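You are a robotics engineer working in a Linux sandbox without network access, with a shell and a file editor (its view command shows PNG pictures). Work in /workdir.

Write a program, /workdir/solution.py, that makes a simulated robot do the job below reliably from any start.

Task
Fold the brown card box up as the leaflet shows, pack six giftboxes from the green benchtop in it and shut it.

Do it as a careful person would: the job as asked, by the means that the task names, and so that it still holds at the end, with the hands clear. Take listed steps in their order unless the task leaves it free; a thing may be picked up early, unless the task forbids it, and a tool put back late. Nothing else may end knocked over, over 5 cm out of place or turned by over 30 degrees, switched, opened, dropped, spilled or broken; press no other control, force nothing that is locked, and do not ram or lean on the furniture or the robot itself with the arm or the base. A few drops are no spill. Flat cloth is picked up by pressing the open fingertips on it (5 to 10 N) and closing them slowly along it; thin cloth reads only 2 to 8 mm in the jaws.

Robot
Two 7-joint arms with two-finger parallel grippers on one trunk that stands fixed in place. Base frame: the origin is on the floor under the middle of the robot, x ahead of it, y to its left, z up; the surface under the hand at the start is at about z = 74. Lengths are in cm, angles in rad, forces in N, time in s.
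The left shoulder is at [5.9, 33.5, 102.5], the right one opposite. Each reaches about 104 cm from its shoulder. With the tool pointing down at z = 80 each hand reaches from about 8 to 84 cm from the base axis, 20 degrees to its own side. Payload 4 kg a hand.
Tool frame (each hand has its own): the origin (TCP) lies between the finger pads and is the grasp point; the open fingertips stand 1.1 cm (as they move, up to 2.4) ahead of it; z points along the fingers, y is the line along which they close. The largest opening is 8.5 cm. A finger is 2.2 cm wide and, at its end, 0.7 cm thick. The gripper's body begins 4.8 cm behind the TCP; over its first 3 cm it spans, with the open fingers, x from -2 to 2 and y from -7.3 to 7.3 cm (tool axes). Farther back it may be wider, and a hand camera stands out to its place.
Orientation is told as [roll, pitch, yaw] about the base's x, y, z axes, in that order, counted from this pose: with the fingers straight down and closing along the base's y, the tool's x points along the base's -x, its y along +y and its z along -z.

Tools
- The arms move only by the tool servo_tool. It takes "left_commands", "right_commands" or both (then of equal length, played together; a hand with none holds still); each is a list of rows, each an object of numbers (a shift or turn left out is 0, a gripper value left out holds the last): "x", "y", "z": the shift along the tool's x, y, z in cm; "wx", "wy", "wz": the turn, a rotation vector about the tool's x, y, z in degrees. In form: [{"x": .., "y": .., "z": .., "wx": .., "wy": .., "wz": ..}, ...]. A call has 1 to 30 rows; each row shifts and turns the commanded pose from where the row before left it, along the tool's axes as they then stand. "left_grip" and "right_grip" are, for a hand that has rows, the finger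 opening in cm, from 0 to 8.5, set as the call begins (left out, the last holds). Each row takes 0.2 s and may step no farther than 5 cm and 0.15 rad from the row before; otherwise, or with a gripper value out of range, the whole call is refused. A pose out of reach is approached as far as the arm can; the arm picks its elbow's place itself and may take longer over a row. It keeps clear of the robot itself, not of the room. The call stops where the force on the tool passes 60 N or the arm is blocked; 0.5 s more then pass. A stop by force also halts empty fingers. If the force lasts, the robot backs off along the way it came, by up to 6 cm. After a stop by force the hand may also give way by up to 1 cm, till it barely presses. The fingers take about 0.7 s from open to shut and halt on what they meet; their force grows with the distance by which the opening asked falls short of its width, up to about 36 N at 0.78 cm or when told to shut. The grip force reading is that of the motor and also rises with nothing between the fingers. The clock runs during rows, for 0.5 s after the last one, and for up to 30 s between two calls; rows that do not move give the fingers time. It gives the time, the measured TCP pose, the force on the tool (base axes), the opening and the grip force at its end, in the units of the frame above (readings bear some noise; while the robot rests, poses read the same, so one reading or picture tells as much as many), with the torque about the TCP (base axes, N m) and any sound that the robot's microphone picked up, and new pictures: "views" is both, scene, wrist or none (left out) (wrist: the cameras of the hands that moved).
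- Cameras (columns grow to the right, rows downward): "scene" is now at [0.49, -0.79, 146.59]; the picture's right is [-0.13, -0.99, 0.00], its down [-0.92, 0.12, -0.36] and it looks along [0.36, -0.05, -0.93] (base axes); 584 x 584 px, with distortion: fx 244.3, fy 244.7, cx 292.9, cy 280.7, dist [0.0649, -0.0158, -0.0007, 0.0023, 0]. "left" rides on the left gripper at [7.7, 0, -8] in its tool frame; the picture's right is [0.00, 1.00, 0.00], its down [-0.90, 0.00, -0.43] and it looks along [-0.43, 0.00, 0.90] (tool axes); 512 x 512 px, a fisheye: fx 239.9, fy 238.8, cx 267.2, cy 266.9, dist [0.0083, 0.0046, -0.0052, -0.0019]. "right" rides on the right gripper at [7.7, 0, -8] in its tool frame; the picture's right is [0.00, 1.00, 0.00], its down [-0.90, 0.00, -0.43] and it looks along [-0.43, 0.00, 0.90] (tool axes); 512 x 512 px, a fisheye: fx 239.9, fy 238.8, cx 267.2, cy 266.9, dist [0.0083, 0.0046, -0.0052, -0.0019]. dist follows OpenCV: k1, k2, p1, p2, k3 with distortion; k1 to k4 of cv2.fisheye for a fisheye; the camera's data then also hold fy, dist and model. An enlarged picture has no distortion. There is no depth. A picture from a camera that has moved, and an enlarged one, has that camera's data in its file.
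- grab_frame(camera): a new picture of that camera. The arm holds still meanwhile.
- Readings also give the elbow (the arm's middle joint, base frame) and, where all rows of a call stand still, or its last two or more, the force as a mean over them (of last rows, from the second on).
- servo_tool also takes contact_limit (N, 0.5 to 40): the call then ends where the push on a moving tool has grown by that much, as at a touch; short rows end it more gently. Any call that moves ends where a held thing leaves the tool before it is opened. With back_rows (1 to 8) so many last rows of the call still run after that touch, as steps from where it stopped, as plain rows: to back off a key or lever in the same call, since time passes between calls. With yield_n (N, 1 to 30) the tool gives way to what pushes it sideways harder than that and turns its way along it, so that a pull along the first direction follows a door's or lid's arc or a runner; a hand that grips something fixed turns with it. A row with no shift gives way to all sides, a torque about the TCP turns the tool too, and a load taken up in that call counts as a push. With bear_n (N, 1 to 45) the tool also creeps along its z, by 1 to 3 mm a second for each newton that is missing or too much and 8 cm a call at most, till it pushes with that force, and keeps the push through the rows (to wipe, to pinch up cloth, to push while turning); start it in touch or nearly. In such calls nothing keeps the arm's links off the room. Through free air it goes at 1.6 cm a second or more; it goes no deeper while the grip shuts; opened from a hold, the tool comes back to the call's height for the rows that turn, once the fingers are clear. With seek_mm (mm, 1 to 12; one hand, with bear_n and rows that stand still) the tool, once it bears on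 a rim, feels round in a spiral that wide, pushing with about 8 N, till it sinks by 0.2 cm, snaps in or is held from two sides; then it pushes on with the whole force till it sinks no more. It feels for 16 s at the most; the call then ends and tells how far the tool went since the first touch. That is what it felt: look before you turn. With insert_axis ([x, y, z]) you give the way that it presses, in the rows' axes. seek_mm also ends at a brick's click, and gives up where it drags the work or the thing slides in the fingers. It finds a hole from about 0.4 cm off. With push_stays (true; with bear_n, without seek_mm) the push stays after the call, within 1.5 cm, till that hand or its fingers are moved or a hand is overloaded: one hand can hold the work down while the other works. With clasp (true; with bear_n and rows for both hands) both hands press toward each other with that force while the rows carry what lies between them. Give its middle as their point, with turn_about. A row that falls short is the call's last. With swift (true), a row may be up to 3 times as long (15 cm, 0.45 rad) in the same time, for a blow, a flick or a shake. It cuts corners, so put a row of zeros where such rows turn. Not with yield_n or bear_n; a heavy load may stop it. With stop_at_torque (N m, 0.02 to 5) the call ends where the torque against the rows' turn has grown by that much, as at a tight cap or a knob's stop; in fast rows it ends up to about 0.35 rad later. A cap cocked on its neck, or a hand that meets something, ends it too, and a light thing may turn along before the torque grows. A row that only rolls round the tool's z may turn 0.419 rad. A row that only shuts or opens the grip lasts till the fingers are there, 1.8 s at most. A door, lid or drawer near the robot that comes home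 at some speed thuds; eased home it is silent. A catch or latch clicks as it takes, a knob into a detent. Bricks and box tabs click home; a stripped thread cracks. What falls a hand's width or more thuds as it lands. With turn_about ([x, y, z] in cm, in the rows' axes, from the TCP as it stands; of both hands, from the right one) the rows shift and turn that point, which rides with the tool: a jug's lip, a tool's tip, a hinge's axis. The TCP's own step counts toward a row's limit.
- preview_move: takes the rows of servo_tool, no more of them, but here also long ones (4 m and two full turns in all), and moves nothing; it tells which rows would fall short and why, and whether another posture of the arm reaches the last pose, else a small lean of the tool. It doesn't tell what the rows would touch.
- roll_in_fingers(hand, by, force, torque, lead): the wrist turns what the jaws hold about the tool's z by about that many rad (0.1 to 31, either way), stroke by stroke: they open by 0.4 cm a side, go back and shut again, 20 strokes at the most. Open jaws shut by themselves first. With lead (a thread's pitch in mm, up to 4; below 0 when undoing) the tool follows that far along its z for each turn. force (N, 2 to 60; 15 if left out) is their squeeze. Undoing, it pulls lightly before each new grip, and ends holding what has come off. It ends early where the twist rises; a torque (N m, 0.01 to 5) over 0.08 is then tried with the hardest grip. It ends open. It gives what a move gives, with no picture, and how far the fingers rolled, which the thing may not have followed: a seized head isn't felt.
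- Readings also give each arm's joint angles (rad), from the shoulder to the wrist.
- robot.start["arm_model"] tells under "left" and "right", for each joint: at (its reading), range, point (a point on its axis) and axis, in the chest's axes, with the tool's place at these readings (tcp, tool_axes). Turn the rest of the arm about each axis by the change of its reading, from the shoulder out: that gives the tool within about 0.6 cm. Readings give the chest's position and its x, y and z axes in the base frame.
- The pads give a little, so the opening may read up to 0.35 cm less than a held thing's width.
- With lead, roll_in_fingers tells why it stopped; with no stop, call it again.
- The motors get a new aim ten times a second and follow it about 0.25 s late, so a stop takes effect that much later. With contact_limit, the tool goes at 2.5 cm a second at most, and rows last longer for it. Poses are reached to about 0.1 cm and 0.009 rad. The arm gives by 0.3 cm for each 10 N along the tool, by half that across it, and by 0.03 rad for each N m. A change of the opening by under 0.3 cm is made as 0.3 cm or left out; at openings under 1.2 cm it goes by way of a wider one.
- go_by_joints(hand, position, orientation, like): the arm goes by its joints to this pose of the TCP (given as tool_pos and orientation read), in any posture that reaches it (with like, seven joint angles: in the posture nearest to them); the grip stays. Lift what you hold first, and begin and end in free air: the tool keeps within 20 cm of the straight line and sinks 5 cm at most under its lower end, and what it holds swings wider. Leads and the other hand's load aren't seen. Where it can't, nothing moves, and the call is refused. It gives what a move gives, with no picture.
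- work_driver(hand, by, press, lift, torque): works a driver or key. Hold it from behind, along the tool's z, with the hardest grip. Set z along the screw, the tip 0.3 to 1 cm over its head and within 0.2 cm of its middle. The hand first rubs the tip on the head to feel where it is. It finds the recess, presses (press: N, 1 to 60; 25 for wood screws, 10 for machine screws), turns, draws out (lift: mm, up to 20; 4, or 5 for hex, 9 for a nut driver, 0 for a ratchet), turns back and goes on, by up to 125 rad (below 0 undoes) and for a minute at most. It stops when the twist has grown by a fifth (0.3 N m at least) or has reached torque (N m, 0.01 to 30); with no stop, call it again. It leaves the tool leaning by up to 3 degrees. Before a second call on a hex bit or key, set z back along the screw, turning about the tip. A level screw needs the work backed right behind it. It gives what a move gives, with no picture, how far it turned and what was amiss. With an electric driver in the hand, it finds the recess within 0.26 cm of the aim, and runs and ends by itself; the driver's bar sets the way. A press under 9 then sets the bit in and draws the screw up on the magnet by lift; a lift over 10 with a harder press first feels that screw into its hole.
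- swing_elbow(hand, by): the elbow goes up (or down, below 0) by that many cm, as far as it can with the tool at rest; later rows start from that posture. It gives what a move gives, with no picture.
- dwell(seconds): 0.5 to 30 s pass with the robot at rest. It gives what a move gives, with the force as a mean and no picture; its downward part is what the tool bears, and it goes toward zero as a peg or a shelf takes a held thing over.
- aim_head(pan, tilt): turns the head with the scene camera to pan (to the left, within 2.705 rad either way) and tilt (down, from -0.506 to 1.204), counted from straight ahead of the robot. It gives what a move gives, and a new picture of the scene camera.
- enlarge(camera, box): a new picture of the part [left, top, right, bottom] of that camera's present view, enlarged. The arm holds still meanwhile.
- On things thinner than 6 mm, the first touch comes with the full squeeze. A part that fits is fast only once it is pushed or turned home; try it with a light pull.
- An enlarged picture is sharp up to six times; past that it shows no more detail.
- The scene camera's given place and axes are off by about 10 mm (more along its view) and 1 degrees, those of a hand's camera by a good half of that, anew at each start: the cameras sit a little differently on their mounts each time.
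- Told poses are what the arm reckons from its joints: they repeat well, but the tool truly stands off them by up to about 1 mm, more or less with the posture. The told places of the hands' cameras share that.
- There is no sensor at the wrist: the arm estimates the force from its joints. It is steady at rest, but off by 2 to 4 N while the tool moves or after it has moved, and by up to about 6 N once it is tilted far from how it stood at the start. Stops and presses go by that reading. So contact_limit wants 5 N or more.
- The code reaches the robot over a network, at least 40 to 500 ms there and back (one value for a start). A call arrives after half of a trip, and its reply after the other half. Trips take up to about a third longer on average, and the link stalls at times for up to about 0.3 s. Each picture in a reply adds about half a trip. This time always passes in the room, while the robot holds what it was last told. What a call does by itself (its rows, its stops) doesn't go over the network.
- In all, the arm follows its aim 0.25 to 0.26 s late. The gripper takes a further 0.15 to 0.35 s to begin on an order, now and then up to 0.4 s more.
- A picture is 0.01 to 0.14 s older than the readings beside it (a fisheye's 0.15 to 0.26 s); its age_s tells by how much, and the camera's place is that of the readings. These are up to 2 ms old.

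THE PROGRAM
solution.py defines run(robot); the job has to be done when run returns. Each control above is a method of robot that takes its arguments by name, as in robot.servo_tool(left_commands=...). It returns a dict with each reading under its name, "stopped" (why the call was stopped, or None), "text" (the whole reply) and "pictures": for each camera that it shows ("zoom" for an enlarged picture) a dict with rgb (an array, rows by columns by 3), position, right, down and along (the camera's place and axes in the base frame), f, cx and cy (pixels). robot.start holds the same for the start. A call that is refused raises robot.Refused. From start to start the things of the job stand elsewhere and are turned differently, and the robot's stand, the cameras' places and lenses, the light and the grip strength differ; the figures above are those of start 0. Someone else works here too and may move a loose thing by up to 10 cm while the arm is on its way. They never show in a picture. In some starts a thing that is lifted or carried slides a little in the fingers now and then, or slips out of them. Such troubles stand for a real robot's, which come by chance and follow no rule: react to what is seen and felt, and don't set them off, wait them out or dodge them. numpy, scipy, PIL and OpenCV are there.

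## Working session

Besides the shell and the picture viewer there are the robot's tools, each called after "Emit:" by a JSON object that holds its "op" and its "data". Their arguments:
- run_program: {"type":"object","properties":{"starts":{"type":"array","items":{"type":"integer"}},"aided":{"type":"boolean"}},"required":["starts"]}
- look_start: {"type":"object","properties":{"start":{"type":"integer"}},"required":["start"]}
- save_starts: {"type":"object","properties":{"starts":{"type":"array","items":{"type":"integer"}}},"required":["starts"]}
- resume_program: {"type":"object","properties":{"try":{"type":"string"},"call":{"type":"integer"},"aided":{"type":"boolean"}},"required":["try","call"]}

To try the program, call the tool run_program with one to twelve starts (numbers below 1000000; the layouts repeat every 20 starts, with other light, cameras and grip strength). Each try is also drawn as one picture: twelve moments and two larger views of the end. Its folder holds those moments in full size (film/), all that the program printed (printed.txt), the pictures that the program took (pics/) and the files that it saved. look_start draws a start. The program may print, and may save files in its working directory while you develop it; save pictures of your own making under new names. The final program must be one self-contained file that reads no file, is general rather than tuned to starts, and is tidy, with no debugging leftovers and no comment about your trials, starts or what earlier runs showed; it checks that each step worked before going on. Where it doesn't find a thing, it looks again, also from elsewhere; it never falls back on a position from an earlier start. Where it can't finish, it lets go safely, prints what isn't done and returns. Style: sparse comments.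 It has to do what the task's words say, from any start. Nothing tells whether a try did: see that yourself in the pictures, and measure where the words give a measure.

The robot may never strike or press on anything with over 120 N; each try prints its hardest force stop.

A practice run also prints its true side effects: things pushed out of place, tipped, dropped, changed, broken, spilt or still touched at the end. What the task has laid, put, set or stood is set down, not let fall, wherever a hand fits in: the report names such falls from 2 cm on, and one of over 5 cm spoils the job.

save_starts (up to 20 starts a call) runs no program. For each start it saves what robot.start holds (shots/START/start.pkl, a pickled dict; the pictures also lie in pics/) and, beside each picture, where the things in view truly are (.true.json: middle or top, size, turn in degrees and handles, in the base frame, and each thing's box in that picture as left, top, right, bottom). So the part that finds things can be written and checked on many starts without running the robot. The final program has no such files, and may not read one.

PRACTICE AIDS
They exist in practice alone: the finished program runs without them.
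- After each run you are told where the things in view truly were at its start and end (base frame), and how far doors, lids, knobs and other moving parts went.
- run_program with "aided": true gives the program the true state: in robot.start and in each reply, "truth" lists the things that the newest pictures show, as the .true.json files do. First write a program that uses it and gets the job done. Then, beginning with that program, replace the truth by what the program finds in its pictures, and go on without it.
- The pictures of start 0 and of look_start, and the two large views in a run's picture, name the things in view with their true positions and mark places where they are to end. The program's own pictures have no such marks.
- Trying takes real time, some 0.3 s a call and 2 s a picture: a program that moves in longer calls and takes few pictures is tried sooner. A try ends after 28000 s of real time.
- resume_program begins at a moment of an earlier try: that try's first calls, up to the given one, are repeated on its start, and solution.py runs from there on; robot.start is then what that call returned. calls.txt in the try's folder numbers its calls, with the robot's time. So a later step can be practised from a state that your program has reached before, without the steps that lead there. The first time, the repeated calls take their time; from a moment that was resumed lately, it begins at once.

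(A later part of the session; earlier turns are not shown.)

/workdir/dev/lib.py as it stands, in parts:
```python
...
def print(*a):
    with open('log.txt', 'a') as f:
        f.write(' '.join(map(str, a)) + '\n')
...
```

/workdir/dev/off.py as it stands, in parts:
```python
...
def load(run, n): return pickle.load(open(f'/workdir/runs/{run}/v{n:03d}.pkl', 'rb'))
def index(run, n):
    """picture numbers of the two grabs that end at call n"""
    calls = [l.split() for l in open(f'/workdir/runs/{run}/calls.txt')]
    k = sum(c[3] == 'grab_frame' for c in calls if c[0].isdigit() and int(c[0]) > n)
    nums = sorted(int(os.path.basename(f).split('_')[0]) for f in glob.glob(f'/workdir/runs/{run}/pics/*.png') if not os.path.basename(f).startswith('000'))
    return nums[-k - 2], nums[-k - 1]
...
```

```bash
cd /workdir; cat src/b_eyes.py
```

```text
CARD, HALF = 0.25, 0.125
BASE_U, BASE_V, EAR_U, WING_V = 7.15, 10.15, 6.85, 9.7
WALL, RIM, LID = 3.91, 4.075, 13.28
GIFTS, GIFT, GIFT_HEIGHT = 6, 4.2, 1.6
BENCH = 74.0  # roughly; it is measured before the work begins
CARD_TINT = vec(0.26, 0.205)  # log(R/G) and log(G/B) of the card, less those of the bench


def mirrored(*corners):
    return corners + tuple((u, -v) for u, v in corners[::-1])


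def slab(corners, low, high):
    """Points round the lower and the upper face of a flat piece, anticlockwise."""
    corners = vec(*corners)
    if cv2.contourArea(corners.astype(np.float32), True) < 0:
        corners = corners[::-1]
    ring = np.vstack([np.linspace(a, b, int(np.linalg.norm(b - a) / 0.6) + 1, endpoint=False)
                      for a, b in zip(corners, np.roll(corners, -1, 0))])
    return np.stack([np.c_[ring, np.full(len(ring), z)] for z in (low, high)])


def blank_panels():
    """Each panel's parent, a point on its crease, the way it lies from there, and its outline."""
    yield 'tilt', None, X * BASE_U, -X, mirrored((-BASE_U, BASE_V), (BASE_U, BASE_V))
    yield 'front wall', 'tilt', X * -BASE_U, -X, mirrored((-11.1, BASE_V), (-BASE_U, BASE_V))
    yield 'wall top', 'front wall', X * -11.1, -X, mirrored((-11.75, 9.9), (-11.1, 9.9))
    yield 'inner wall', 'wall top', X * -11.75, -X, mirrored(
        (-15.55, 3.7), (-15.85, 4.1), (-15.85, 7), (-15.55, 7.4), (-15.55, 9.57), (-11.75, 9.85))
    yield 'back wall', 'tilt', X * BASE_U, X, mirrored((BASE_U, BASE_V), (11.06, BASE_V))
    yield 'lid', 'back wall', X * 11.06, X, mirrored((11.06, WING_V), (24.34, WING_V))
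    yield 'lid flap', 'lid', X * 24.34, X, mirrored((24.34, 9.25), (27.4, 8.03))
    for h in BOTH:
        side, flip = NAME[h] + ' side', vec(1, h)
        yield side, 'tilt', Y * h * BASE_V, Y * h, flip * [(-EAR_U, BASE_V), (EAR_U, BASE_V), (EAR_U, 14.05), (-EAR_U, 14.05)]
        for end, name, tip in ((-1, ' front ear', 11.9), (1, ' back ear', 11.42)):
            yield NAME[h] + name, side, X * end * EAR_U, X * end, vec(end, h) * [
                (EAR_U, 10.45), (tip, 10.45), (tip, 12.9), (tip - 1.9, 13.85), (EAR_U, 13.85)]
        yield NAME[h] + ' lid wing', 'lid', Y * h * WING_V, Y * h, flip * [
            (11.55, WING_V), (23.5, WING_V), (22.6, 12.8), (15.1, 12.8), (13.15, 11.85), (12.05, 10.85)]


PANELS = {name: (parent, crease + HALF * Z, np.cross(way, Z), slab(outline, 0, CARD))
          for name, parent, crease, way, outline in blank_panels()}
GIFT_SLAB = slab(mirrored((-GIFT / 2, GIFT / 2), (GIFT / 2, GIFT / 2)), 0.3, GIFT_HEIGHT)
STOPS = {'tilt': 90, 'front wall': 96, 'back wall': 96, 'lid': 102}
POSE = {'x': 2, 'y': 2, 'yaw': 5}
MOUNT = {h: {(h, i): 0.5 if i < 3 else 0.7 for i in range(6)} for h in BOTH}


def panel_frames(box):
    frames = {None: (rot(Z, box['yaw']), vec(box['x'], box['y'], box['z']))}
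    for name, (parent, crease, axis, _) in PANELS.items():
        (R, t), turn = frames[parent], rot(axis, box[name])
        frames[name] = R @ turn, t + R @ (crease - turn @ crease)
    return frames


def box_slabs(box):
    frames = panel_frames(box)
    return [panel[3] @ frames[name][0].T + frames[name][1] for name, panel in PANELS.items()]


def gift_slabs(gift):
    R = rot(Z, gift['yaw']) @ rot(Y, gift.get('pitch', 0))
    return [(GIFT_SLAB - Z * GIFT_HEIGHT / 2) @ R.T + vec(gift['x'], gift['y'], gift['z'] + GIFT_HEIGHT / 2)]


def sample(image, pixels):
    return ndimage.map_coordinates(image, [pixels[..., 1], pixels[..., 0]], order=1)


class Shot:
    """A hand camera's picture, with each pixel's vote (-1 to 1) for being card and for being giftbox."""

    def __init__(self, hand, picture, opening):
        self.hand, self.picture = hand, picture
        self.axes = np.column_stack([picture[k] for k in ('right', 'down', 'along')])
        rgb = cv2.GaussianBlur(picture['rgb'].astype(np.float32), (0, 0), 0.7)
        self.light = np.log(rgb + 4)
        tint = self.light[..., :2] - self.light[..., 1:]
        lit = tint[rgb.max(2) > 70]
        counts = ndimage.gaussian_filter(np.histogram2d(*lit.T, 100, [(-0.3, 0.7)] * 2)[0], 1.5)
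        a, b = np.round(CARD_TINT * 100).astype(int)
        both = counts[:38, :60] * (np.sqrt(counts[a:a + 38, b:b + 60]) + 0.01)
        tint -= np.argwhere(both == both.max())[0] / 100 - 0.295
        seen = np.clip((rgb.max(2) - 38) / 20, 0, 1)
        self.red = seen * np.clip((tint[..., 0] - tint[..., 1] - 0.5) / 0.2, -1, 1)
        warm = np.clip(3 * (tint @ vec(1, 2) / (CARD_TINT @ vec(1, 2)) - 0.5), -1, 1)
        self.card = seen * warm * np.clip((0.4 - tint[..., 0] + tint[..., 1]) / 0.15, 0, 1)
        rows, columns = np.indices(seen.shape)
        top = ramp(np.abs(columns - picture['cx']) / picture['f'], [0.18, 0.4, 0.95] + opening * vec(0.067, 0.06, 0.02),
                   [0.05, 0.27, 0.5])
        gripper = (rows - picture['cy']) / picture['f'] > top
        self.card[gripper] = np.maximum(self.card[gripper], 0)

    def project(self, points, state):
        p, mount = self.picture, [state[key] for key in MOUNT[self.hand]]
        ray = (points - p['position'] - self.axes @ mount[:3]) @ self.axes @ rot(mount[3:], 1)
        off = np.hypot(ray[..., 0], ray[..., 1]) + 1e-9
        angle = np.minimum(np.arctan2(off, ray[..., 2]), 1.45)
        angle = angle * np.polyval([*p['dist'][::-1], 1], angle ** 2)
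        return ray[..., :2] * (angle / off)[..., None] * (p['f'], p['fy']) + (p['cx'], p['cy'])

    def silhouette(self, slabs, state):
        mask = np.zeros(self.card.shape, np.uint8)
        for low, high in (self.project(s, state) for s in slabs):
            for share in np.linspace(0, 1, min(int(np.abs(high - low).max()) // 2 + 2, 12)):
                cv2.fillPoly(mask, [np.round(16 * (low + share * (high - low))).astype(np.int32)], 1, shift=4)
        return mask

    def edges(self, slabs, state, layer, reach):
        """The slabs' outline points, their normals, and how far off along these the picture has its edge."""
        mask, rings = self.silhouette(slabs, state), [self.project(s, state) for s in slabs]
        start, end = np.hstack(rings), np.hstack([np.roll(ring, -1, 1) for ring in rings])
        middle, normal = (start + end) / 2, (end - start)[0] @ [[0, -1], [1, 0]]
        length = np.linalg.norm(normal, axis=1)
        normal /= length[:, None] + 1e-9
        centre, thick = middle.mean(0), np.abs(((middle[1] - middle[0]) * normal).sum(1))[:, None] / 2 + 2.5
        ahead, behind = (sample(mask, centre + way * thick * normal) for way in (1, -1))
        normal *= np.where(ahead > 0, -1, 1)[:, None]
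        index = np.flatnonzero((ahead * behind == 0) & (length > 1.5))
        face, normal = (((middle[1] - middle[0]) * normal).sum(1) > 0)[index].astype(int), normal[index]
        middle = middle[face, index]
        steps = np.arange(-reach - 3, reach + 3.1, 0.5)
        votes = sample(getattr(self, layer), middle[:, None] + steps[:, None] * normal[:, None])
        runs = ndimage.uniform_filter1d(votes, 5, axis=1)
        inside, outside = runs[:, 2:-10], runs[:, 10:-2]
        best = (inside - outside - 0.3 * np.abs(steps[6:-6]) / reach).argmax(1)
        rows = np.arange(len(best))
        window = votes[rows[:, None], best[:, None] + np.arange(13)]
        offset = steps[best + 6] + window.sum(1) / 4 - (window[:, :2].mean(1) + window[:, -2:].mean(1)) * 13 / 8
        clear = (inside[rows, best] > 0.5) & (outside[rows, best] < -0.5)
        return (face[clear], index[clear]), normal[clear], offset[clear]


def fit(shots, state, model, spread, layer='card', reaches=(14, 7, 4, 3)):
    """Adjust the keys of spread, each by about its value there, till the model's outline lies on the pictures' edges."""
    state, keys, scale = dict(state), list(spread), vec(*spread.values())
    moved = np.zeros(len(keys))

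    def middles(state):
        return np.hstack([(s + np.roll(s, -1, 1)) / 2 for s in model(state)])

    for reach in np.repeat(reaches, 2):
        found = [shot.edges(model(state), state, layer, reach) for shot in shots]
        trials = [state] + [{**state, key: state[key] + 0.01} for key in keys]
        depth = np.array([np.concatenate([(shot.project(points[which], trial) * normal).sum(1)
                                          for shot, (which, normal, _) in zip(shots, found)])
                          for trial, points in zip(trials, map(middles, trials))])
        slopes, offset = (depth[1:] - depth[0]).T * scale / 0.01, np.concatenate([f[2] for f in found])
        step = np.zeros(len(keys))
        for _ in range(4):
            weighted = slopes.T * 0.3 / (1 + ((offset - slopes @ step) / (0.3 * reach)) ** 2)
            step = np.linalg.solve(weighted @ slopes + np.eye(len(keys)), weighted @ offset - moved)
        moved += step
        state.update({key: state[key] + change for key, change in zip(keys, step * scale)})
    return state


def overlap(shots, state, model, layer='card'):
    """The votes within the model's outline: their sum, and their share of all that are cast there."""
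    votes = np.concatenate([getattr(shot, layer)[shot.silhouette(model(state), state) > 0] for shot in shots])
    return votes.sum(), votes.sum() / (np.abs(votes).sum() + 200)


def search(shots, box, far, turns):
    """Rough poses, best first, that put the panels on card and their surroundings off it."""
    here = {**box, 'x': 0, 'y': 0, 'yaw': 0}
    on = np.vstack([(s[1, ::5] - s[1].mean(0)) * 0.75 + s[1].mean(0) for s in box_slabs(here)])
    ring = np.vstack([slab(mirrored((-7 - d, 10 + d), (27 + d, 10 + d)), box['z'], 0)[0, ::5] for d in (2, 5.5, 10)])
    shifts = np.stack(np.meshgrid(*[np.arange(-far, far + 0.1, 1.5)] * 2, [0]), -1).reshape(-1, 1, 3) + (box['x'], box['y'], 0)
    scores = np.zeros((len(turns), len(shifts)))
    for shot in shots:
        covered = cv2.dilate(shot.silhouette(box_slabs(box), box), np.ones((9, 9)))
        off = ring[sample(covered, shot.project(ring @ rot(Z, box['yaw']).T + (box['x'], box['y'], 0), box)) == 0]
        for row, turn in zip(scores, turns):
            for points, sign in ((on, 1), (off, -1)):
                votes = sample(shot.card, shot.project(points @ rot(Z, box['yaw'] + turn).T + shifts, box))
                row += sign * votes.sum(1) / max(len(points), 1)
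    best = np.argsort(-scores.max(1))[:3]
    return [{**box, 'yaw': box['yaw'] + turns[k], **dict(zip('xy', shifts[scores[k].argmax(), 0]))} for k in best]


def settle(shots, box, free):
    """The box that best explains the pictures, near a guess; the angles named in free may be far from it."""
    box = fit(shots, box, box_slabs, POSE, reaches=(14, 7))
    for name in free:
        guess = box[name]
        box[name] = max(np.r_[guess, 0:STOPS.get(name, 150) + 1:6], key=lambda angle: (
            overlap(shots, {**box, name: angle}, box_slabs)[0] - 2 * abs(angle - guess)))
    loose = {name: 2 for name in PANELS if box[name] and name not in free}
    fitted = fit(shots, box, box_slabs, {**POSE, **loose, **dict.fromkeys(free, 10)}, reaches=(10, 5, 3))
    return {**fitted, **{name: box[name] for name in loose}}


def best_of(shots, boxes):
    """The first of the boxes that explains the pictures about as well as any."""
    scores = vec(*[overlap(shots, box, box_slabs)[0] for box in boxes])
    return boxes[np.flatnonzero(scores >= scores.max() - 30)[0]]


def locate(shots, box, free, far, turns):
    return best_of(shots, [settle(shots, guess, free) for guess in [box] + search(shots, box, far, turns)])


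def ear_angle(shots, box, name):
    """Inside the box an ear has no outline against the bench, but its cut edge shows as a dark line."""
    end, h = np.sign(PANELS[name][3][0, 0, :2])
    tip = np.abs(PANELS[name][3][0, :, 0]).max()
    u = np.linspace(EAR_U + 0.8, tip - 0.2, 30)
    edge = np.c_[end * u, h * ramp(u, [tip - 1.9, tip], [13.85, 12.9]), np.full(30, HALF)]
    dark = [cv2.morphologyEx(shot.light[..., 0], cv2.MORPH_BLACKHAT, np.ones((9, 9))) for shot in shots]
    R, t = panel_frames(box)['tilt']
    slot = slab([(-6.8, 3.5 * h), (-6.8, 7.7 * h), (-6, 7.7 * h), (-6, 3.5 * h)], 0, CARD) @ R.T + t
    dark = [image * (1 - shot.silhouette([slot], box)) for shot, image in zip(shots, dark)]

    def darkness(angle):
        R, t = panel_frames({**box, name: angle})[name]
        return sum(np.sqrt(sample(image, shot.project(edge @ R.T + t, box))).mean() for shot, image in zip(shots, dark))

    return max(range(-40, 151, 2), key=darkness)


def fit_gift(shots, box, gift, others=(), **spread):
    """A giftbox's pose near a guess, and how well (0 to 1) the pictures bear it out."""
    beside = [s for other in others for s in gift_slabs(other)]
    state = fit(shots, {**box, **gift}, lambda g: gift_slabs(g) + beside, {'x': 1, 'y': 1, 'yaw': 10, **spread}, 'red',
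                (8, 4, 3))
    filled = overlap(shots, state, gift_slabs, 'red')[1]
    offsets = np.concatenate([shot.edges(gift_slabs(state), state, 'red', 4)[2] for shot in shots])
    return {key: state[key] for key in gift}, filled, (np.abs(offsets) < 1.5).sum() / len(shots) / GIFT_SLAB.shape[1]


def spot_gifts(shots, box, cell=0.3, far=42):
    """The giftboxes that lie flat round the box and in it."""
    steps = np.arange(-far, far, cell)
    grid = np.stack(np.meshgrid(steps + box['x'], steps + box['y'], box['z'] + GIFT_HEIGHT, indexing='ij'), -1)[:, :, 0]
    votes, weights = 0, 1e-12
    for shot in shots:
        red = sample(shot.red, shot.project(grid, box))
        weight = np.abs(red) / np.linalg.norm(grid - shot.picture['position'], axis=2) ** 4
        votes, weights = votes + red * weight, weights + weight
    votes = np.maximum(votes / weights, 0).astype(np.float32)
    patch = np.stack(np.meshgrid(*[np.arange(-12, 13) * cell] * 2, indexing='ij'), -1)
    scores = []
    for yaw in range(0, 90, 10):
        out = np.abs(patch @ rot(Z, yaw)[:2, :2]).max(2) - GIFT / 2
        inside, ring = out < 0, (out > 0) & (out < 0.7)
        scores.append(cv2.filter2D(votes, -1, inside / inside.sum() - 0.5 * ring / ring.sum()))
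    yaws, scores, guesses = 10.0 * np.argmax(scores, 0), np.max(scores, 0), []
    while scores.max() > 0.35 and len(guesses) < 14:
        at = np.unravel_index(scores.argmax(), scores.shape)
        packed = in_tray(box, grid[at])
        guesses.append({'x': grid[at][0], 'y': grid[at][1], 'z': box['z'] + CARD * packed, 'yaw': yaws[at]})
        scores[np.linalg.norm(grid - grid[at], axis=2) < 3.8] = 0
    gifts = []
    for guess in guesses:
        shot = max(shots, key=lambda s: overlap([s], {**box, **guess}, gift_slabs, 'red')[0])
        gift, filled, rim = fit_gift([shot], box, guess, [g for g in guesses if g is not guess])
        if filled > 0.35 and rim > 0.3:
            gifts.append(gift)
    return gifts


def in_tray(box, point):
    u, v = (vec(point[0] - box['x'], point[1] - box['y'], 0) @ rot(Z, box['yaw']))[:2]
    return abs(u) < BASE_U and abs(v) < BASE_V


def apart(a, b, per_degree=0.0):
    return np.hypot(a['x'] - b['x'], a['y'] - b['y']) + per_degree * abs(a['yaw'] - b['yaw'])


class Eyes:
    """Keeps track of the box's pose and crease angles, of the cameras' mounts and of the giftboxes."""

    def __init__(self, robot, arms):
        self.robot, self.arms, self.gifts = robot, arms, []
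        self.shots = [self.shot(h, robot.start) for h in BOTH]
        self.box = dict.fromkeys(['yaw', *PANELS, *MOUNT[1], *MOUNT[-1]], 0.0)
        x, y, _ = np.mean([arms.tool(h)[0] for h in BOTH], 0)
        self.box.update(x=x, y=y, z=BENCH)

    def shot(self, h, reply):
        return Shot(h, reply['pictures'][NAME[h]], self.arms.width(h))

    def grab(self):
        self.shots = [self.shot(h, self.robot.grab_frame(camera=NAME[h])) for h in BOTH]
        return self.shots

    def explain(self, guess, free, wide):
        if wide:
            return locate(self.shots, guess, free, 27, range(-48, 49, 6))
        box = settle(self.shots, guess, free)
        if apart(box, guess, 0.2) > 1 or overlap(self.shots, box, box_slabs)[1] < 0.88:
            return locate(self.shots, guess, free, 12, range(-30, 31, 5))
        return box

    def track(self, free=(), wide=False, sprung=()):
        """Find the box in the last pictures, and measure the angles named in free; tells whether it was found.

        sprung lists the angles that the box may have instead, if the last fold has not held.
        """
        ears = [name for name in free if name.endswith('ear')]
        guesses = [self.box] + [{**self.box, **angles} for angles in sprung]
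        box = best_of(self.shots, [self.explain(guess, [n for n in free if n not in ears], wide) for guess in guesses])
        if overlap(self.shots, box, box_slabs)[1] < 0.55:
            return False
        for name in ears:
            box[name] = ear_angle([s for s in self.shots if name.startswith(NAME[s.hand])], box, name)
        self.box.update(box)
        return True

    def calibrate(self, shots, **spread):
        """Fit the cameras' mounts to several views of the flat blank; tells whether all the views agree."""
        box = fit(shots, self.box, box_slabs, {**POSE, **MOUNT[1], **MOUNT[-1], **spread})
        agreed = all(overlap([shot], box, box_slabs)[1] > 0.85 for shot in shots)
        if agreed:
            self.box.update(box)
        return agreed

    def find_gifts(self, shots):
        """Those seen now, and those seen before whose places on the bench may be hidden."""
        seen = spot_gifts(shots, self.box)
        hidden = [g for g in self.gifts if g['z'] < self.box['z'] + HALF and all(apart(g, s) > 3 for s in seen)]
        hidden.sort(key=lambda g: -overlap(shots, {**self.box, **g}, gift_slabs, 'red')[1])
        self.gifts = seen + hidden[:max(GIFTS - len(seen), 0)]
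        return seen

    def forget(self, gift):
        self.gifts = [g for g in self.gifts if apart(g, gift) > 2]
```

```bash
cd /workdir; for s in 19 7 14; do echo == $s; grep -n "^!\|^--" runs/054_start$s/log.txt | cut -c1-260 | tail -12; done; echo; awk -F'[][]' '$2>=80 && $2<=100' runs/054_start19/moves.txt | cut -c1-220; echo;  awk -F'[][]' '$2>=100 && $2<=120' runs/054_start7/moves.txt | cut -c1-220
```

```text
== 19
26:!  [98] fold_ear:754 left hand out of reach, approached as far as the arm can: row 4 (row 4: the arm would meet the other arm; short by 0.4 cm and 0.0 rad)
27:!RETREAT ['fold_ears:762', 'fold_ear:754'] a hand fell short
30:!  fold_ear (0.0) room 12.0 rank 0 left hand would fall short: row 1, 2, 3 (row 1: the arm would meet the other arm; short by 6.3 cm and 0.157 rad; no clear posture 
31:!  [115] fold_ear:754 left hand out of reach, approached as far as the arm can: row 5 (row 5: the arm would meet the other arm; short by 0.5 cm and 0.0 rad)
32:!RETREAT ['fold_ears:762', 'fold_ear:754'] a hand fell short
33:!  [116] retreat:645 left hand out of reach, approached as far as the arm can: row 5 (row 5: the arm would meet the other arm; short by 1.4 cm and 0.0 rad)
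34:![120] look sh0.98 err(0.2 -0.1)-0.5 left front ear=-28(-21) left back ear=90(88) | S:84/87 EF:-21/-13 EB:88/-13 
36:!  fold_ear (0.0) room 12.0 rank 0 left hand would fall short: row 1, 2, 3 (row 1: the arm would meet the other arm; short by 6.1 cm and 0.157 rad; no clear posture 
37:!  [132] fold_ear:754 left hand out of reach, approached as far as the arm can: row 5 (row 5: the arm would meet the other arm; short by 0.7 cm and 0.0 rad)
38:!RETREAT ['fold_ears:762', 'fold_ear:754'] a hand fell short
39:!  [133] retreat:645 left hand out of reach, approached as far as the arm can: row 5 (row 5: the arm would meet the other arm; short by 1.4 cm and 0.0 rad)
41:!CRASH ['ensure:1165'] GiveUp(Blocked('a hand fell short'))
== 7
27:!  [118] fold_ear:754 right hand out of reach, approached as far as the arm can: row 12 (row 12: the arm would meet the other arm; short by 0.4 cm and 0.0 rad)
28:!RETREAT ['fold_ears:762', 'fold_ear:754'] a hand fell short
29:!  [119] retreat:645 right hand out of reach, approached as far as the arm can: row 5 (row 5: the arm would meet the other arm; short by 1.4 cm and 0.0 rad)
32:!  fold_ear (0.0) room 16.7 rank 0 right hand would fall short: row 1, 2, 3 (row 1: the arm would meet the other arm; short by 3.4 cm and 0.087 rad; no clear posture
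33:!  [135] fold_ear:754 right hand out of reach, approached as far as the arm can: row 11 (row 11: the arm would meet the other arm; short by 0.4 cm and 0.0 rad)
34:!RETREAT ['fold_ears:762', 'fold_ear:754'] a hand fell short
35:!  [136] retreat:645 right hand out of reach, approached as far as the arm can: row 5 (row 5: the arm would meet the other arm; short by 1.4 cm and 0.0 rad)
38:!  fold_ear (0.0) room 16.8 rank 0 right hand would fall short: row 1, 2, 3 (row 1: the arm would meet the other arm; short by 3.4 cm and 0.087 rad; no clear posture
39:!  [152] fold_ear:754 right hand out of reach, approached as far as the arm can: row 11 (row 11: the arm would meet the other arm; short by 0.4 cm and 0.0 rad)
40:!RETREAT ['fold_ears:762', 'fold_ear:754'] a hand fell short
41:!  [153] retreat:645 right hand out of reach, approached as far as the arm can: row 5 (row 5: the arm would meet the other arm; short by 1.4 cm and 0.0 rad)
43:!CRASH ['ensure:1165'] GiveUp(Blocked('a hand fell short'))
== 14
34:!  [118] fold_ear:754 right hand out of reach, approached as far as the arm can: row 13 (row 13: the arm would meet the other arm; short by 0.3 cm and 0.0 rad)
35:!RETREAT ['fold_ears:762', 'fold_ear:754'] a hand fell short
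36:!  [119] retreat:645 right hand out of reach, approached as far as the arm can: row 5 (row 5: the arm would meet the other arm; short by 1.4 cm and 0.0 rad)
40:!  fold_ear (0.0) room 18.7 rank 0 right hand would fall short: row 1, 2, 3 (row 1: the arm would meet the other arm; short by 4.1 cm and 0.105 rad; no clear posture
41:!  [135] fold_ear:754 right hand out of reach, approached as far as the arm can: row 12 (row 12: the arm would meet the other arm; short by 0.3 cm and 0.0 rad)
42:!RETREAT ['fold_ears:762', 'fold_ear:754'] a hand fell short
43:!  [136] retreat:645 right hand out of reach, approached as far as the arm can: row 5 (row 5: the arm would meet the other arm; short by 1.4 cm and 0.0 rad)
47:!  fold_ear (0.0) room 18.7 rank 0 right hand would fall short: row 1, 2, 3 (row 1: the arm would meet the other arm; short by 4.2 cm and 0.105 rad; no clear posture
48:!  [152] fold_ear:754 right hand out of reach, approached as far as the arm can: row 13 (row 13: the arm would meet the other arm; short by 0.5 cm and 0.0 rad)
49:!RETREAT ['fold_ears:762', 'fold_ear:754'] a hand fell short
50:!  [153] retreat:645 right hand out of reach, approached as far as the arm can: row 5 (row 5: the arm would meet the other arm; short by 1.4 cm and 0.0 rad)
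53:!CRASH ['ensure:1165'] GiveUp(Blocked('a hand fell short'))

[80] fold_ear:753 l (-5.54 12.52 2.60) d(0.0 -0.0 0.0) F(-1 -2 2) w0.00 s32 q(50 43 98) 
[81] fold_ear:754 l (-5.43 12.47 1.89) d(0.0 0.0 0.0) F(0 0 2) w0.00 s32 q(51 41 98) 
[82] retreat:645 l (-5.56 12.53 8.89) d(0.1 -0.1 -0.0) F(1 -1 0) w0.00 s33 q(41 51 105) 
[83] retreat:645 r (0.13 -6.04 6.83) d(-0.1 0.0 0.0) F(1 1 -2) w0.00 s-67 q(-78 86 -122) 
[84] park:604 l (5.97 15.07 11.90) d(0.0 -0.1 0.1) F(0 -1 -0) w0.00 s42 q(37 54 128) | r (5.97 -15.05 12.02) d(0.0 0.1 -0.0) F(1 0 -1) w0.00 s-67 q(-61 86 -124) 
[87] hold:632 r (-0.02 -3.46 10.01) d(0.0 -0.0 -0.0) F(1 1 -1) w0.00 s-69 q(-74 87 -133) 
[88] hold:634 r (0.01 -3.42 1.08) d(-0.0 -0.1 0.1) F(1 0 1) w0.00 s-70 q(-90 87 -123) 
[89] hold:634 r (0.06 -3.41 0.38) d(-0.1 -0.1 -0.5) F(-3 -1 12) w0.00 s-70 q(-92 88 -122) 
[90] hold:634 r (0.06 -3.41 0.34) d(-0.5 -0.2 -1.3) F(2 -0 28) w0.00 s-69 q(-93 88 -120) 
[91] hold:634 r (0.06 -3.43 0.33) d(-0.4 -0.2 -1.5) F(1 -1 36) w0.00 s-69 q(-93 88 -120) 
[97] fold_ear:753 l (-5.60 12.46 2.69) d(0.1 0.0 -0.0) F(-1 2 0) w0.00 s27 q(44 39 104) 
[98] fold_ear:754 l (-5.81 12.49 0.73) d(0.0 0.0 0.0) F(1 0 0) w0.00 s26 q(47 36 101) 
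[99] retreat:645 l (-5.84 12.50 7.70) d(0.0 -0.0 0.0) F(-2 -0 0) w0.00 s71 q(68 79 80) 
[100] retreat:645 r (0.09 -5.90 6.87) d(-0.1 -0.1 -0.0) F(-0 0 -2) w0.00 s-68 q(-78 87 -121) 

[100] fold_ear:753 r (-5.57 -12.54 2.59) d(0.1 0.0 0.1) F(1 1 2) w0.00 s23 q(35 41 118) 
[101] fold_ear:754 r (-10.27 -11.16 0.60) d(0.0 0.0 0.0) F(-0 -1 1) w0.00 s62 q(73 66 80) 
[102] retreat:645 r (-10.27 -11.17 0.59) d(0.0 0.0 0.0) F(-0 -0 0) w0.00 s62 q(73 66 80) 
[103] retreat:645 l (-0.36 6.17 6.96) d(0.1 -0.0 -0.1) F(1 -2 1) w0.00 s-66 q(-81 88 -126) 
[104] park:604 l (5.92 15.03 12.07) d(0.1 -0.0 -0.1) F(0 -2 0) w0.00 s-68 q(-67 90 -130) | r (5.84 -14.90 11.98) d(0.2 -0.1 0.0) F(0 2 0) w0.00 s74 q(61 77 117) 
[107] hold:632 l (0.01 3.51 9.92) d(-0.0 -0.0 0.1) F(-1 -1 2) w0.00 s-67 q(-77 89 -136) 
[108] hold:634 l (0.03 3.57 1.06) d(-0.0 -0.1 0.1) F(1 -2 1) w0.00 s-68 q(-90 87 -128) 
[109] hold:634 l (0.07 3.51 0.39) d(-0.1 -0.0 -0.5) F(-1 -1 12) w0.00 s-68 q(-91 86 -127) 
[110] hold:634 l (0.06 3.52 0.35) d(-0.3 0.1 -1.3) F(-1 -1 29) w0.00 s-68 q(-92 86 -126) 
[111] hold:634 l (0.06 3.51 0.33) d(-0.3 0.2 -1.5) F(-0 -1 34) w0.00 s-67 q(-92 86 -126) 
[117] fold_ear:753 r (-5.36 -12.54 2.68) d(-0.1 0.0 -0.0) F(-1 0 0) w0.00 s64 q(70 71 90) 
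[118] fold_ear:754 r (-9.78 -11.77 0.72) d(0.0 0.0 0.0) F(0 -2 -0) w0.00 s63 q(73 67 80) 
[119] retreat:645 r (-9.78 -11.78 0.71) d(0.0 0.0 0.0) F(0 -2 0) w0.00 s63 q(73 67 80) 
[120] retreat:645 l (-0.01 5.99 6.82) d(-0.0 0.0 0.1) F(1 -2 0) w0.00 s-67 q(-81 89 -127) 
```

```bash
cd /workdir; python3 -c "
import pickle
L=pickle.load(open('dev/lays.pkl','rb'))
print(type(L))
for k in (L if isinstance(L,dict) else range(len(L))):
    print(k, str(L[k])[:150])
" | head -30; cat dev/reach.py | head -40
```

```text
<class 'dict'>
0 {'x': 42.2, 'y': 2.9, 'yaw': -1.0, 'gifts': [(28.6, 23.1, -115.0), (42.4, 23.7, -90.0), (52.7, -21.5, -63.0), (29.4, -20.5, -96.0), (51.0, 22.2, -61.0
1 {'x': 38.3, 'y': -2.6, 'yaw': 16.0, 'gifts': [(48.8, 20.1, -81.0), (42.3, -32.3, -53.0), (49.8, -19.8, -105.0), (24.5, -25.0, -63.0), (30.3, 20.3, -69
2 {'x': 44.3, 'y': 9.2, 'yaw': -3.0, 'gifts': [(64.8, 29.7, -51.0), (37.0, 33.9, -98.0), (48.8, -11.7, -72.0), (41.5, -12.2, -105.0), (46.6, 36.4, -100.
3 {'x': 51.9, 'y': -7.4, 'yaw': -11.0, 'gifts': [(49.1, 14.9, -68.0), (68.2, 7.6, -95.0), (38.8, 15.4, -97.0), (61.5, -26.5, -87.0), (46.7, -25.7, -110.
4 {'x': 48.1, 'y': -3.3, 'yaw': -6.0, 'gifts': [(47.2, 18.7, -69.0), (35.0, -22.8, -115.0), (36.6, 20.5, -101.0), (45.9, -25.0, -94.0), (61.3, 13.0, -88
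5 {'x': 39.4, 'y': -1.3, 'yaw': 21.0, 'gifts': [(40.9, -22.8, -126.0), (53.5, 22.2, -60.0), (44.5, 24.6, -85.0), (32.2, -24.7, -78.0), (56.3, -20.2, -10
6 {'x': 38.1, 'y': 7.0, 'yaw': -21.0, 'gifts': [(42.0, 26.6, -67.0), (47.1, -22.5, -85.0), (31.1, -16.6, -72.0), (51.6, 28.6, -105.0), (29.3, 28.8, -76.
7 {'x': 43.0, 'y': 8.8, 'yaw': 10.0, 'gifts': [(39.7, 29.8, -84.0), (34.9, -15.5, -103.0), (60.5, -8.2, -106.0), (44.5, -21.3, -107.0), (48.9, 32.5, -73
8 {'x': 49.4, 'y': -4.4, 'yaw': 6.0, 'gifts': [(42.0, 14.5, -91.0), (49.2, 20.9, -125.0), (42.9, -25.6, -115.0), (56.2, -23.7, -62.0), (35.7, -24.0, -82
9 {'x': 55.6, 'y': 6.5, 'yaw': -4.0, 'gifts': [(68.6, -12.1, -89.0), (53.2, 30.7, -97.0), (38.5, 25.6, -114.0), (43.2, -17.2, -99.0), (55.2, -16.3, -98.
10 {'x': 35.6, 'y': -7.8, 'yaw': 10.0, 'gifts': [(55.7, 16.6, -110.0), (36.1, 17.5, -108.0), (46.0, -29.6, -122.0), (24.4, 9.0, -95.0), (37.5, -28.8, -10
11 {'x': 49.0, 'y': -8.2, 'yaw': 11.0, 'gifts': [(59.6, 14.0, -95.0), (58.4, -27.6, -72.0), (49.3, -27.9, -76.0), (42.1, -34.5, -120.0), (53.1, 15.0, -95
12 {'x': 50.3, 'y': 2.7, 'yaw': -15.0, 'gifts': [(45.8, 27.0, -107.0), (56.3, -20.8, -85.0), (54.1, 21.9, -96.0), (47.2, -25.0, -77.0), (67.4, 23.9, -66.
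13 {'x': 37.5, 'y': 0.0, 'yaw': 6.0, 'gifts': [(57.5, -19.9, -57.0), (38.2, -20.3, -106.0), (38.2, 26.0, -91.0), (28.1, -23.2, -69.0), (47.7, 24.6, -79.0
14 {'x': 53.5, 'y': 8.0, 'yaw': -9.0, 'gifts': [(42.2, -9.6, -98.0), (46.6, 27.7, -105.0), (64.0, -12.3, -109.0), (60.9, 26.4, -105.0), (54.0, -13.1, -10
15 {'x': 51.0, 'y': 4.5, 'yaw': -20.0, 'gifts': [(45.8, -15.8, -88.0), (68.4, 20.9, -93.0), (41.1, 27.9, -83.0), (54.7, -20.5, -79.0), (61.9, -18.5, -101
16 {'x': 38.1, 'y': 6.0, 'yaw': -11.0, 'gifts': [(28.3, -11.8, -94.0), (46.2, -16.3, -72.0), (26.5, 32.0, -82.0), (34.8, 29.2, -80.0), (37.0, -14.2, -82.
17 {'x': 38.5, 'y': 0.0, 'yaw': -10.0, 'gifts': [(25.5, -17.4, -93.0), (33.0, 20.2, -71.0), (36.3, -23.7, -76.0), (53.0, -20.1, -112.0), (58.6, 15.6, -10
18 {'x': 47.1, 'y': -13.1, 'yaw': 27.0, 'gifts': [(44.7, 10.0, -57.0), (68.7, -21.1, -71.0), (53.4, 14.2, -87.0), (35.4, 4.9, -74.0), (44.7, -34.4, -89.0
19 {'x': 35.1, 'y': -9.0, 'yaw': -13.0, 'gifts': [(24.9, 11.6, -61.0), (40.9, -28.8, -102.0), (33.0, 11.1, -58.0), (34.2, -36.1, -103.0), (43.6, 10.9, -5
import sys; sys.path.insert(0,'/workdir/dev')
import numpy as np, itertools
from lib import rot,cs,V,DOWN,tip_len,X,Y,Z
from builtins import print
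LAY=[(42.2,2.9,-1),(38.3,-2.6,16),(44.3,9.2,-3),(51.9,-7.4,-11),(48.1,-3.3,-6),(39.4,-1.3,21),(38.1,7,-21),(43,8.8,10),(49.4,-4.4,6),(55.6,6.5,-4),(35.6,-7.8,10),(49,-8.2,11),(50.3,2.7,-15),(37.5,0,6),(53.5,8,-9),(51,4.5,-20),(38.1,6,-11),(38.5,0,-10),(47.1,-13.1,27),(35.1,-9,-13)]
def margins(sg,p,R):
    S=V(5.9,33.5*sg,102.5); w=p-31*R[:,2]; d=np.linalg.norm(w-S); e=(w-S)/d
    a=np.clip((42.1**2-31.4**2+d*d)/(2*d),-42,42); r=np.sqrt(42.1**2-a*a)
    up=Z-e*e[2]; up/=np.linalg.norm(up); sd=np.cross(e,up)
    bend=min(np.arccos(np.clip((w-(S+a*e+r*(np.cos(f)*up+np.sin(f)*sd)))@R[:,2]/31.4,-1,1)) for f in (-.5,0,.5))
    return d-24.3,72.5-d,(2.04-bend)*25,min(np.hypot(*w[:2]),np.hypot(*(p-15*R[:,2])[:2])-3)-12
def aim(fwd=0,side=0,yaw=0): return rot(X,-side)@rot(Y,-fwd)@rot(Z,yaw)@DOWN
def M(lay,poses):
    B=rot(Z,lay[2]); o=V(lay[0],lay[1],74)
    m=np.array([margins(sg,o+B@V(*t)-2.4*(B@R)[:,2],B@R) for sg,t,R in poses])
    return m.min(),'nfbm'[np.unravel_index(m.argmin(),m.shape)[1]]
def best(lay,f,opts,want=4):
    r=[(M(lay,f(*o)),o) for o in opts]
    ok=[x for x in r if x[0][0]>=want]
    (m,k),o=ok[0] if ok else max(r,key=lambda x:x[0][0])
    return f'{m:4.1f}{k}{o}'.replace(' ','')
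def side(sg): return lambda u,p:[(sg,(u,sg*15.6,.4),aim(p,20*sg)),(sg,(u,sg*13,2.5),aim(p,30*sg)),(sg,(u,sg*15.3,0),aim(p)),(sg,(u,sg*7.3,2),aim(p,20*sg)),(-sg,(u,-sg*4,0),aim(p,-20*sg))]
def ear(sg): return lambda s:[(sg,(su*u,sg*v,.6),aim(0,-sg*max(s,t))) for su in (1,-1) for u,v,t in ((10,12.8,0),(9,8,0),(4,7.5,8))]
def tiltp(su,a,lean,sh,up,deep=1.3):
    piv=V(su*7.15,0,.125); Q=rot(Y,su*a)
    return [(sg,piv+Q@(V(up,sg*10.15,deep)-piv)+V(sh,0,0),Q@aim(su*lean)) for sg in (1,-1)]
def down(lean,sh): return sum([tiltp(-1,a,lean,sh*a/72,0) for a in (0,25,50,72)],[])
def back(lean,sh,up): return sum([tiltp(1,a,lean,sh*min(1,a/50),up) for a in (0,25,50,70,88)],[])
def front(sg,l0,s): return [(sg,t,aim(l,s*sg,90*sg)) for t,l in (((-16.5,0,2.6),l0),((-12.8,0,4),min(25,l0+8)),((-8.3,0,7),25),((-11.3,0,5),30),((-6.5,0,1),0))]+[(-sg,(4,-3*sg,0),aim(-15,-20*sg))]
def wing(sh): return sum([[(sg,(17.5+sh,sg*14,0),aim()),(sg,(17.5+sh,sg*7,2),aim(0,10*sg)),(-sg,(17.5+sh,-sg*3,0),aim(0,-20*sg))] for sg in (1,-1)],[])
def flap(sg,sh,s): return [(sg,(20+sh,0,12),rot(Y,-t)@aim(0,s*sg,90*sg)) for t in (0,52)]
def shut(sg,sh,f): return [(-sg,(-7.8+sh,-1.5*sg,4),aim(f,-12*sg)),(-sg,(-11.5+sh,-3*sg,11),aim(12,-20*sg)),(sg,(23.5+sh,sg,8.3),aim(0,25*sg)),(sg,(-2+sh,sg,9.5),aim(-5,25*sg)),(sg,(10+sh,-3*sg,3),aim())]
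if __name__=='__main__':
  for k,L in enumerate(LAY):
    so=[(0,0),(3,0),(3,-10),(-3,0),(-3,10)]
    print(k,L,'side',best(L,side(1),so),best(L,side(-1),so),'ear',best(L,ear(1),[(0,),(8,),(14,)]),best(L,ear(-1),[(0,),(8,),(14,)]),
      'down',best(L,down,[(l,s) for l in (30,20,40,10,50) for s in (8,4,0,12)]),'front',best(L,front,[(sg,l,s) for l in (25,15,5) for s in (0,-8,8) for sg in (1,-1)]),
      'back',best(L,back,[(l,s,u) for s in (-8,-12,-16,-20) for l in (35,45,25,15) for u in (1,4)]),'wing',best(L,wing,[(-8,),(-12,),(-16,)]),
      'flap',best(L,flap,[(sg,sh,s) for sh in (0,-4,-7) for s in (0,15) for sg in (1,-1)]),'shut',best(L,shut,[(sg,sh,f) for sh in (0,-4,-7) for f in (20,12) for sg in (1,-1)]))
```

```bash
cd /workdir; python3 - <<'E'
import re
for s in (19,7):
    print('==',s)
    for l in open(f'runs/054_start{s}/moves.txt'):
        n=int(l[1:l.index(']')])
        if n>101: break
        name=l.split()[1]
        parts=re.findall(r'([lr]) \(([^)]*)\) d\([^)]*\) F\([^)]*\) w[\d.]+ s(-?\d+) q\(([^)]*)\)',l)
        print(n,name[:14],' | '.join(f'{a} s{c} q{d}' for a,b,c,d in parts))
E
```

```text
== 19
1 view:649 l s38 q35 28 121 | r s-9 q-63 37 -136
4 view:649 l s20 q19 49 67 | r s-107 q-59 113 -175
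7 view:649 l s39 q30 59 133 | r s-75 q-59 97 -125
10 survey:668 l s37 q34 43 120
11 survey:669 l s34 q42 31 115
12 survey:669 l s34 q43 30 115
13 survey:669 l s34 q43 30 115
14 survey:669 l s34 q43 29 115
15 park:604 l s39 q33 55 134
16 survey:668 r s-81 q-70 96 -132
17 survey:669 r s-81 q-85 95 -125
18 survey:669 r s-81 q-87 95 -124
19 survey:669 r s-81 q-87 95 -124
20 survey:669 r s-81 q-87 95 -124
21 park:604 r s-76 q-64 95 -122
22 park:604 l s39 q32 55 134 | r s-76 q-65 94 -122
26 hold:632 r s-78 q-75 97 -132
27 hold:634 r s-78 q-90 96 -124
28 hold:634 r s-78 q-92 96 -123
29 hold:634 r s-77 q-93 96 -122
30 hold:634 r s-77 q-93 96 -121
33 raise_panel:71 l s31 q44 46 113
34 raise_panel:71 l s30 q46 43 113
35 raise_panel:71 l s30 q47 44 111
36 raise_panel:71 l s39 q44 30 123
37 raise_panel:72 l s40 q47 28 126
38 raise_panel:72 l s47 q45 25 130
39 raise_panel:72 l s35 q44 39 112
41 raise_panel:73 l s48 q43 25 132
42 park:604 l s43 q37 55 129 | r s-75 q-63 93 -120
46 hold:632 l s49 q32 52 125
47 hold:634 l s48 q38 42 123
48 hold:634 l s48 q39 41 123
49 hold:634 l s48 q40 40 123
50 hold:634 l s47 q40 39 123
53 raise_panel:71 r s-83 q-67 93 -131
54 raise_panel:71 r s-83 q-69 91 -125
55 raise_panel:71 r s-84 q-70 92 -130
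56 raise_panel:71 r s-74 q-72 96 -107
57 raise_panel:72 r s-73 q-74 95 -99
58 raise_panel:72 r s-65 q-74 96 -95
59 raise_panel:72 r s-73 q-73 91 -132
61 raise_panel:73 r s-64 q-72 96 -93
62 park:604 l s43 q37 55 128 | r s-76 q-63 93 -120
65 hold:632 r s-78 q-74 96 -132
66 hold:634 r s-79 q-90 96 -124
67 hold:634 r s-78 q-92 96 -123
68 hold:634 r s-78 q-93 96 -121
69 hold:634 r s-78 q-93 97 -121
73 fold_ear:753 l s37 q47 53 114
74 fold_ear:754 l s35 q48 61 107
76 fold_ear:756 l s39 q43 63 119
80 fold_ear:753 l s32 q50 43 98
81 fold_ear:754 l s32 q51 41 98
82 retreat:645 l s33 q41 51 105
83 retreat:645 r s-67 q-78 86 -122
84 park:604 l s42 q37 54 128 | r s-67 q-61 86 -124
87 hold:632 r s-69 q-74 87 -133
88 hold:634 r s-70 q-90 87 -123
89 hold:634 r s-70 q-92 88 -122
90 hold:634 r s-69 q-93 88 -120
91 hold:634 r s-69 q-93 88 -120
97 fold_ear:753 l s27 q44 39 104
98 fold_ear:754 l s26 q47 36 101
99 retreat:645 l s71 q68 79 80
100 retreat:645 r s-68 q-78 87 -121
101 park:604 l s83 q68 81 105 | r s-68 q-62 87 -123
== 7
1 view:649 l s-21 q-66 51 -140 | r s31 q15 33 144
4 view:649 l s-106 q-77 117 -176 | r s14 q8 47 95
7 view:649 l s-73 q-67 98 -135 | r s28 q17 62 149
10 survey:668 l s-75 q-75 94 -136
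11 survey:669 l s-75 q-87 90 -130
12 survey:669 l s-75 q-88 89 -130
13 survey:669 l s-75 q-88 89 -130
14 survey:669 l s-75 q-89 89 -129
15 park:604 l s-74 q-70 95 -130
16 survey:668 r s27 q18 45 138
17 survey:669 r s26 q22 33 137
18 survey:669 r s26 q22 32 137
19 survey:669 r s26 q22 32 137
20 survey:669 r s26 q22 32 136
21 park:604 r s28 q18 57 149
22 park:604 l s-74 q-70 95 -130 | r s28 q18 57 149
26 hold:632 r s29 q16 39 138
27 hold:634 r s28 q19 27 138
28 hold:634 r s28 q20 26 138
29 hold:634 r s28 q20 25 138
30 hold:634 r s28 q20 24 138
33 raise_panel:71 l s-82 q-75 87 -134
34 raise_panel:71 l s-82 q-77 85 -128
35 raise_panel:71 l s-83 q-78 85 -132
36 raise_panel:71 l s-72 q-83 93 -112
37 raise_panel:72 l s-72 q-85 93 -105
38 raise_panel:72 l s-67 q-85 98 -101
39 raise_panel:72 l s-77 q-82 88 -134
41 raise_panel:73 l s-67 q-84 98 -100
42 park:604 l s-72 q-68 93 -129 | r s27 q18 53 148
46 hold:632 l s-71 q-78 93 -136
47 hold:634 l s-71 q-91 89 -129
48 hold:634 l s-71 q-92 90 -128
49 hold:634 l s-71 q-93 90 -127
50 hold:634 l s-71 q-93 90 -126
53 raise_panel:71 r s21 q29 45 129
54 raise_panel:71 r s20 q30 41 131
55 raise_panel:71 r s20 q30 42 128
56 raise_panel:71 r s32 q25 31 143
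57 raise_panel:72 r s33 q27 28 145
58 raise_panel:72 r s40 q23 26 152
59 raise_panel:72 r s25 q26 38 131
61 raise_panel:73 r s40 q22 27 153
62 park:604 l s-72 q-68 93 -129 | r s32 q23 56 144
65 hold:632 r s33 q22 40 134
66 hold:634 r s32 q28 29 132
67 hold:634 r s32 q28 28 132
68 hold:634 r s32 q29 27 132
69 hold:634 r s32 q29 26 132
73 fold_ear:753 l s-80 q-75 85 -138
74 fold_ear:754 l s-84 q-73 85 -155
76 fold_ear:756 l s-81 q-72 90 -150
78 fold_ear:753 l s-80 q-73 83 -134
79 fold_ear:754 l s-85 q-72 85 -153
81 fold_ear:756 l s-81 q-67 86 -146
82 park:604 l s-68 q-67 89 -131 | r s32 q24 55 143
85 hold:632 l s-67 q-77 89 -136
86 hold:634 l s-67 q-90 86 -128
87 hold:634 l s-67 q-91 85 -127
88 hold:634 l s-66 q-92 86 -126
89 hold:634 l s-66 q-92 86 -125
93 fold_ear:753 r s27 q34 53 130
94 fold_ear:754 r s26 q36 60 122
96 fold_ear:756 r s30 q32 64 133
100 fold_ear:753 r s23 q35 41 118
101 fold_ear:754 r s62 q73 66 80
```

```bash
cd /workdir; python3 - <<'E'
import pickle,glob,numpy as np
for k in sorted(int(p.split('/')[1]) for p in glob.glob('shots/*/start.pkl')):
    s=pickle.load(open(f'shots/{k}/start.pkl','rb'))
    print(k,np.round(s['left_tool_pos']),np.round(np.degrees(s['left_joint angles'])),np.round(s['right_tool_pos']),np.round(np.degrees(s['right_joint angles'])), np.round(np.degrees([s['left_orientation'][2],s['right_orientation'][2]])))
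m=s['arm_model']
for n in m:
    print(n,{k:(np.round(v,2).tolist()) for k,v in m[n].items()})
E
```

```text
0 [ 48.  25. 102.] [-11.  20. -29.  89.  10.  73. 160.] [ 52. -15.  98.] [  1.  32. -34.  80.  18.  73. 144.] [0. 0.]
1 [51. 18. 98.] [ -6.  32. -41.  83.  21.  73. 144.] [ 50. -21. 104.] [-22.  33. -62.  81.  29.  83. 140.] [0. 0.]
2 [ 48.  32. 100.] [-41.  33. -69.  92.  32.  77. 148.] [ 53. -11. 101.] [  7.  35. -34.  70.  19.  80. 141.] [0. 0.]
3 [ 53.  10. 102.] [  8.  35. -33.  69.  18.  81. 141.] [ 47. -27. 108.] [-38.  31. -76.  82.  30.  90. 143.] [ 0. -0.]
4 [ 50.  21. 104.] [-10.  26. -40.  81.  17.  79. 150.] [ 53. -33. 102.] [-37.  39. -68.  81.  36.  84. 150.] [0. 0.]
5 [ 48.  26. 106.] [ -8.  18. -25.  83.   8.  80. 163.] [ 44. -14. 108.] [ -1.  20. -40.  81.  13.  84. 141.] [-0.  0.]
6 [50. 32. 98.] [-38.  34. -63.  92.  32.  74. 150.] [ 52. -15. 101.] [ -1.  32. -39.  76.  20.  79. 143.] [0. 0.]
7 [ 50.  38. 102.] [  34.   28.   63.   89.  -26.   78. -148.] [ 52. -15. 104.] [ -2.  31. -40.  73.  20.  83. 144.] [0. 0.]
8 [ 44.  14. 107.] [  9.  18. -25.  83.   7.  81. 146.] [ 50. -22. 104.] [-24.  32. -63.  81.  28.  83. 141.] [0. 0.]
9 [ 47.  27. 106.] [-30.  24. -57.  85.  20.  83. 153.] [ 52. -15. 101.] [ -2.  32. -41.  76.  21.  78. 142.] [0. 0.]
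10 [ 44.  13. 106.] [  7.  20. -30.  82.  10.  81. 143.] [ 46. -29. 104.] [-43.  37. -85.  91.  37.  87. 136.] [0. 0.]
11 [ 44.  13. 105.] [  6.  20. -30.  85.  10.  78. 143.] [ 53. -28.  97.] [-28.  39. -61.  85.  34.  76. 144.] [0. 0.]
12 [ 47.  27. 105.] [-31.  25. -59.  87.  22.  80. 151.] [ 50. -21. 104.] [-16.  29. -52.  80.  23.  82. 145.] [0. 0.]
13 [51. 18. 98.] [ -8.  32. -43.  85.  23.  72. 142.] [ 44. -13. 105.] [  1.  21. -38.  85.  13.  79. 140.] [0. 0.]
14 [ 51.  37. 106.] [  36.   28.   67.   82.  -26.   86. -150.] [ 52. -16. 103.] [ -4.  30. -41.  76.  20.  81. 144.] [0. 0.]
15 [ 48.  25. 107.] [-21.  22. -47.  81.  16.  84. 154.] [ 45. -11. 107.] [ 11.  20. -27.  80.   9.  82. 142.] [0. 0.]
16 [ 46.  28. 104.] [-38.  29. -71.  89.  28.  81. 146.] [ 45.  -9. 105.] [ 20.  21. -16.  80.   6.  80. 144.] [-0.  0.]
17 [ 50.  22. 101.] [-10.  26. -36.  86.  16.  74. 151.] [ 49. -24. 104.] [-31.  35. -74.  84.  34.  86. 137.] [ 0. -0.]
18 [ 57.   5. 106.] [ 22.  41. -15.  45.  10.  95. 147.] [ 52. -35.  98.] [-39.  39. -64.  87.  35.  77. 151.] [0. 0.]
19 [ 54.   7. 103.] [ 15.  36. -27.  62.  15.  85. 141.] [ 51. -44. 100.] [  19.   29.   52.   87.  -23.   75. -144.] [0. 0.]Traceback (most recent call last):
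  File "<stdin>", line 7, in <module>
    return _wrapfunc(a, 'round', decimals=decimals, out=out)
    return _wrapit(obj, method, *args, **kwds)
    result = getattr(arr, method)(*args, **kwds)
numpy._core._exceptions._UFuncOutputCastingError: Cannot cast ufunc 'multiply' output from dtype('float64') to dtype('bool') with casting rule 'same_kind'
```

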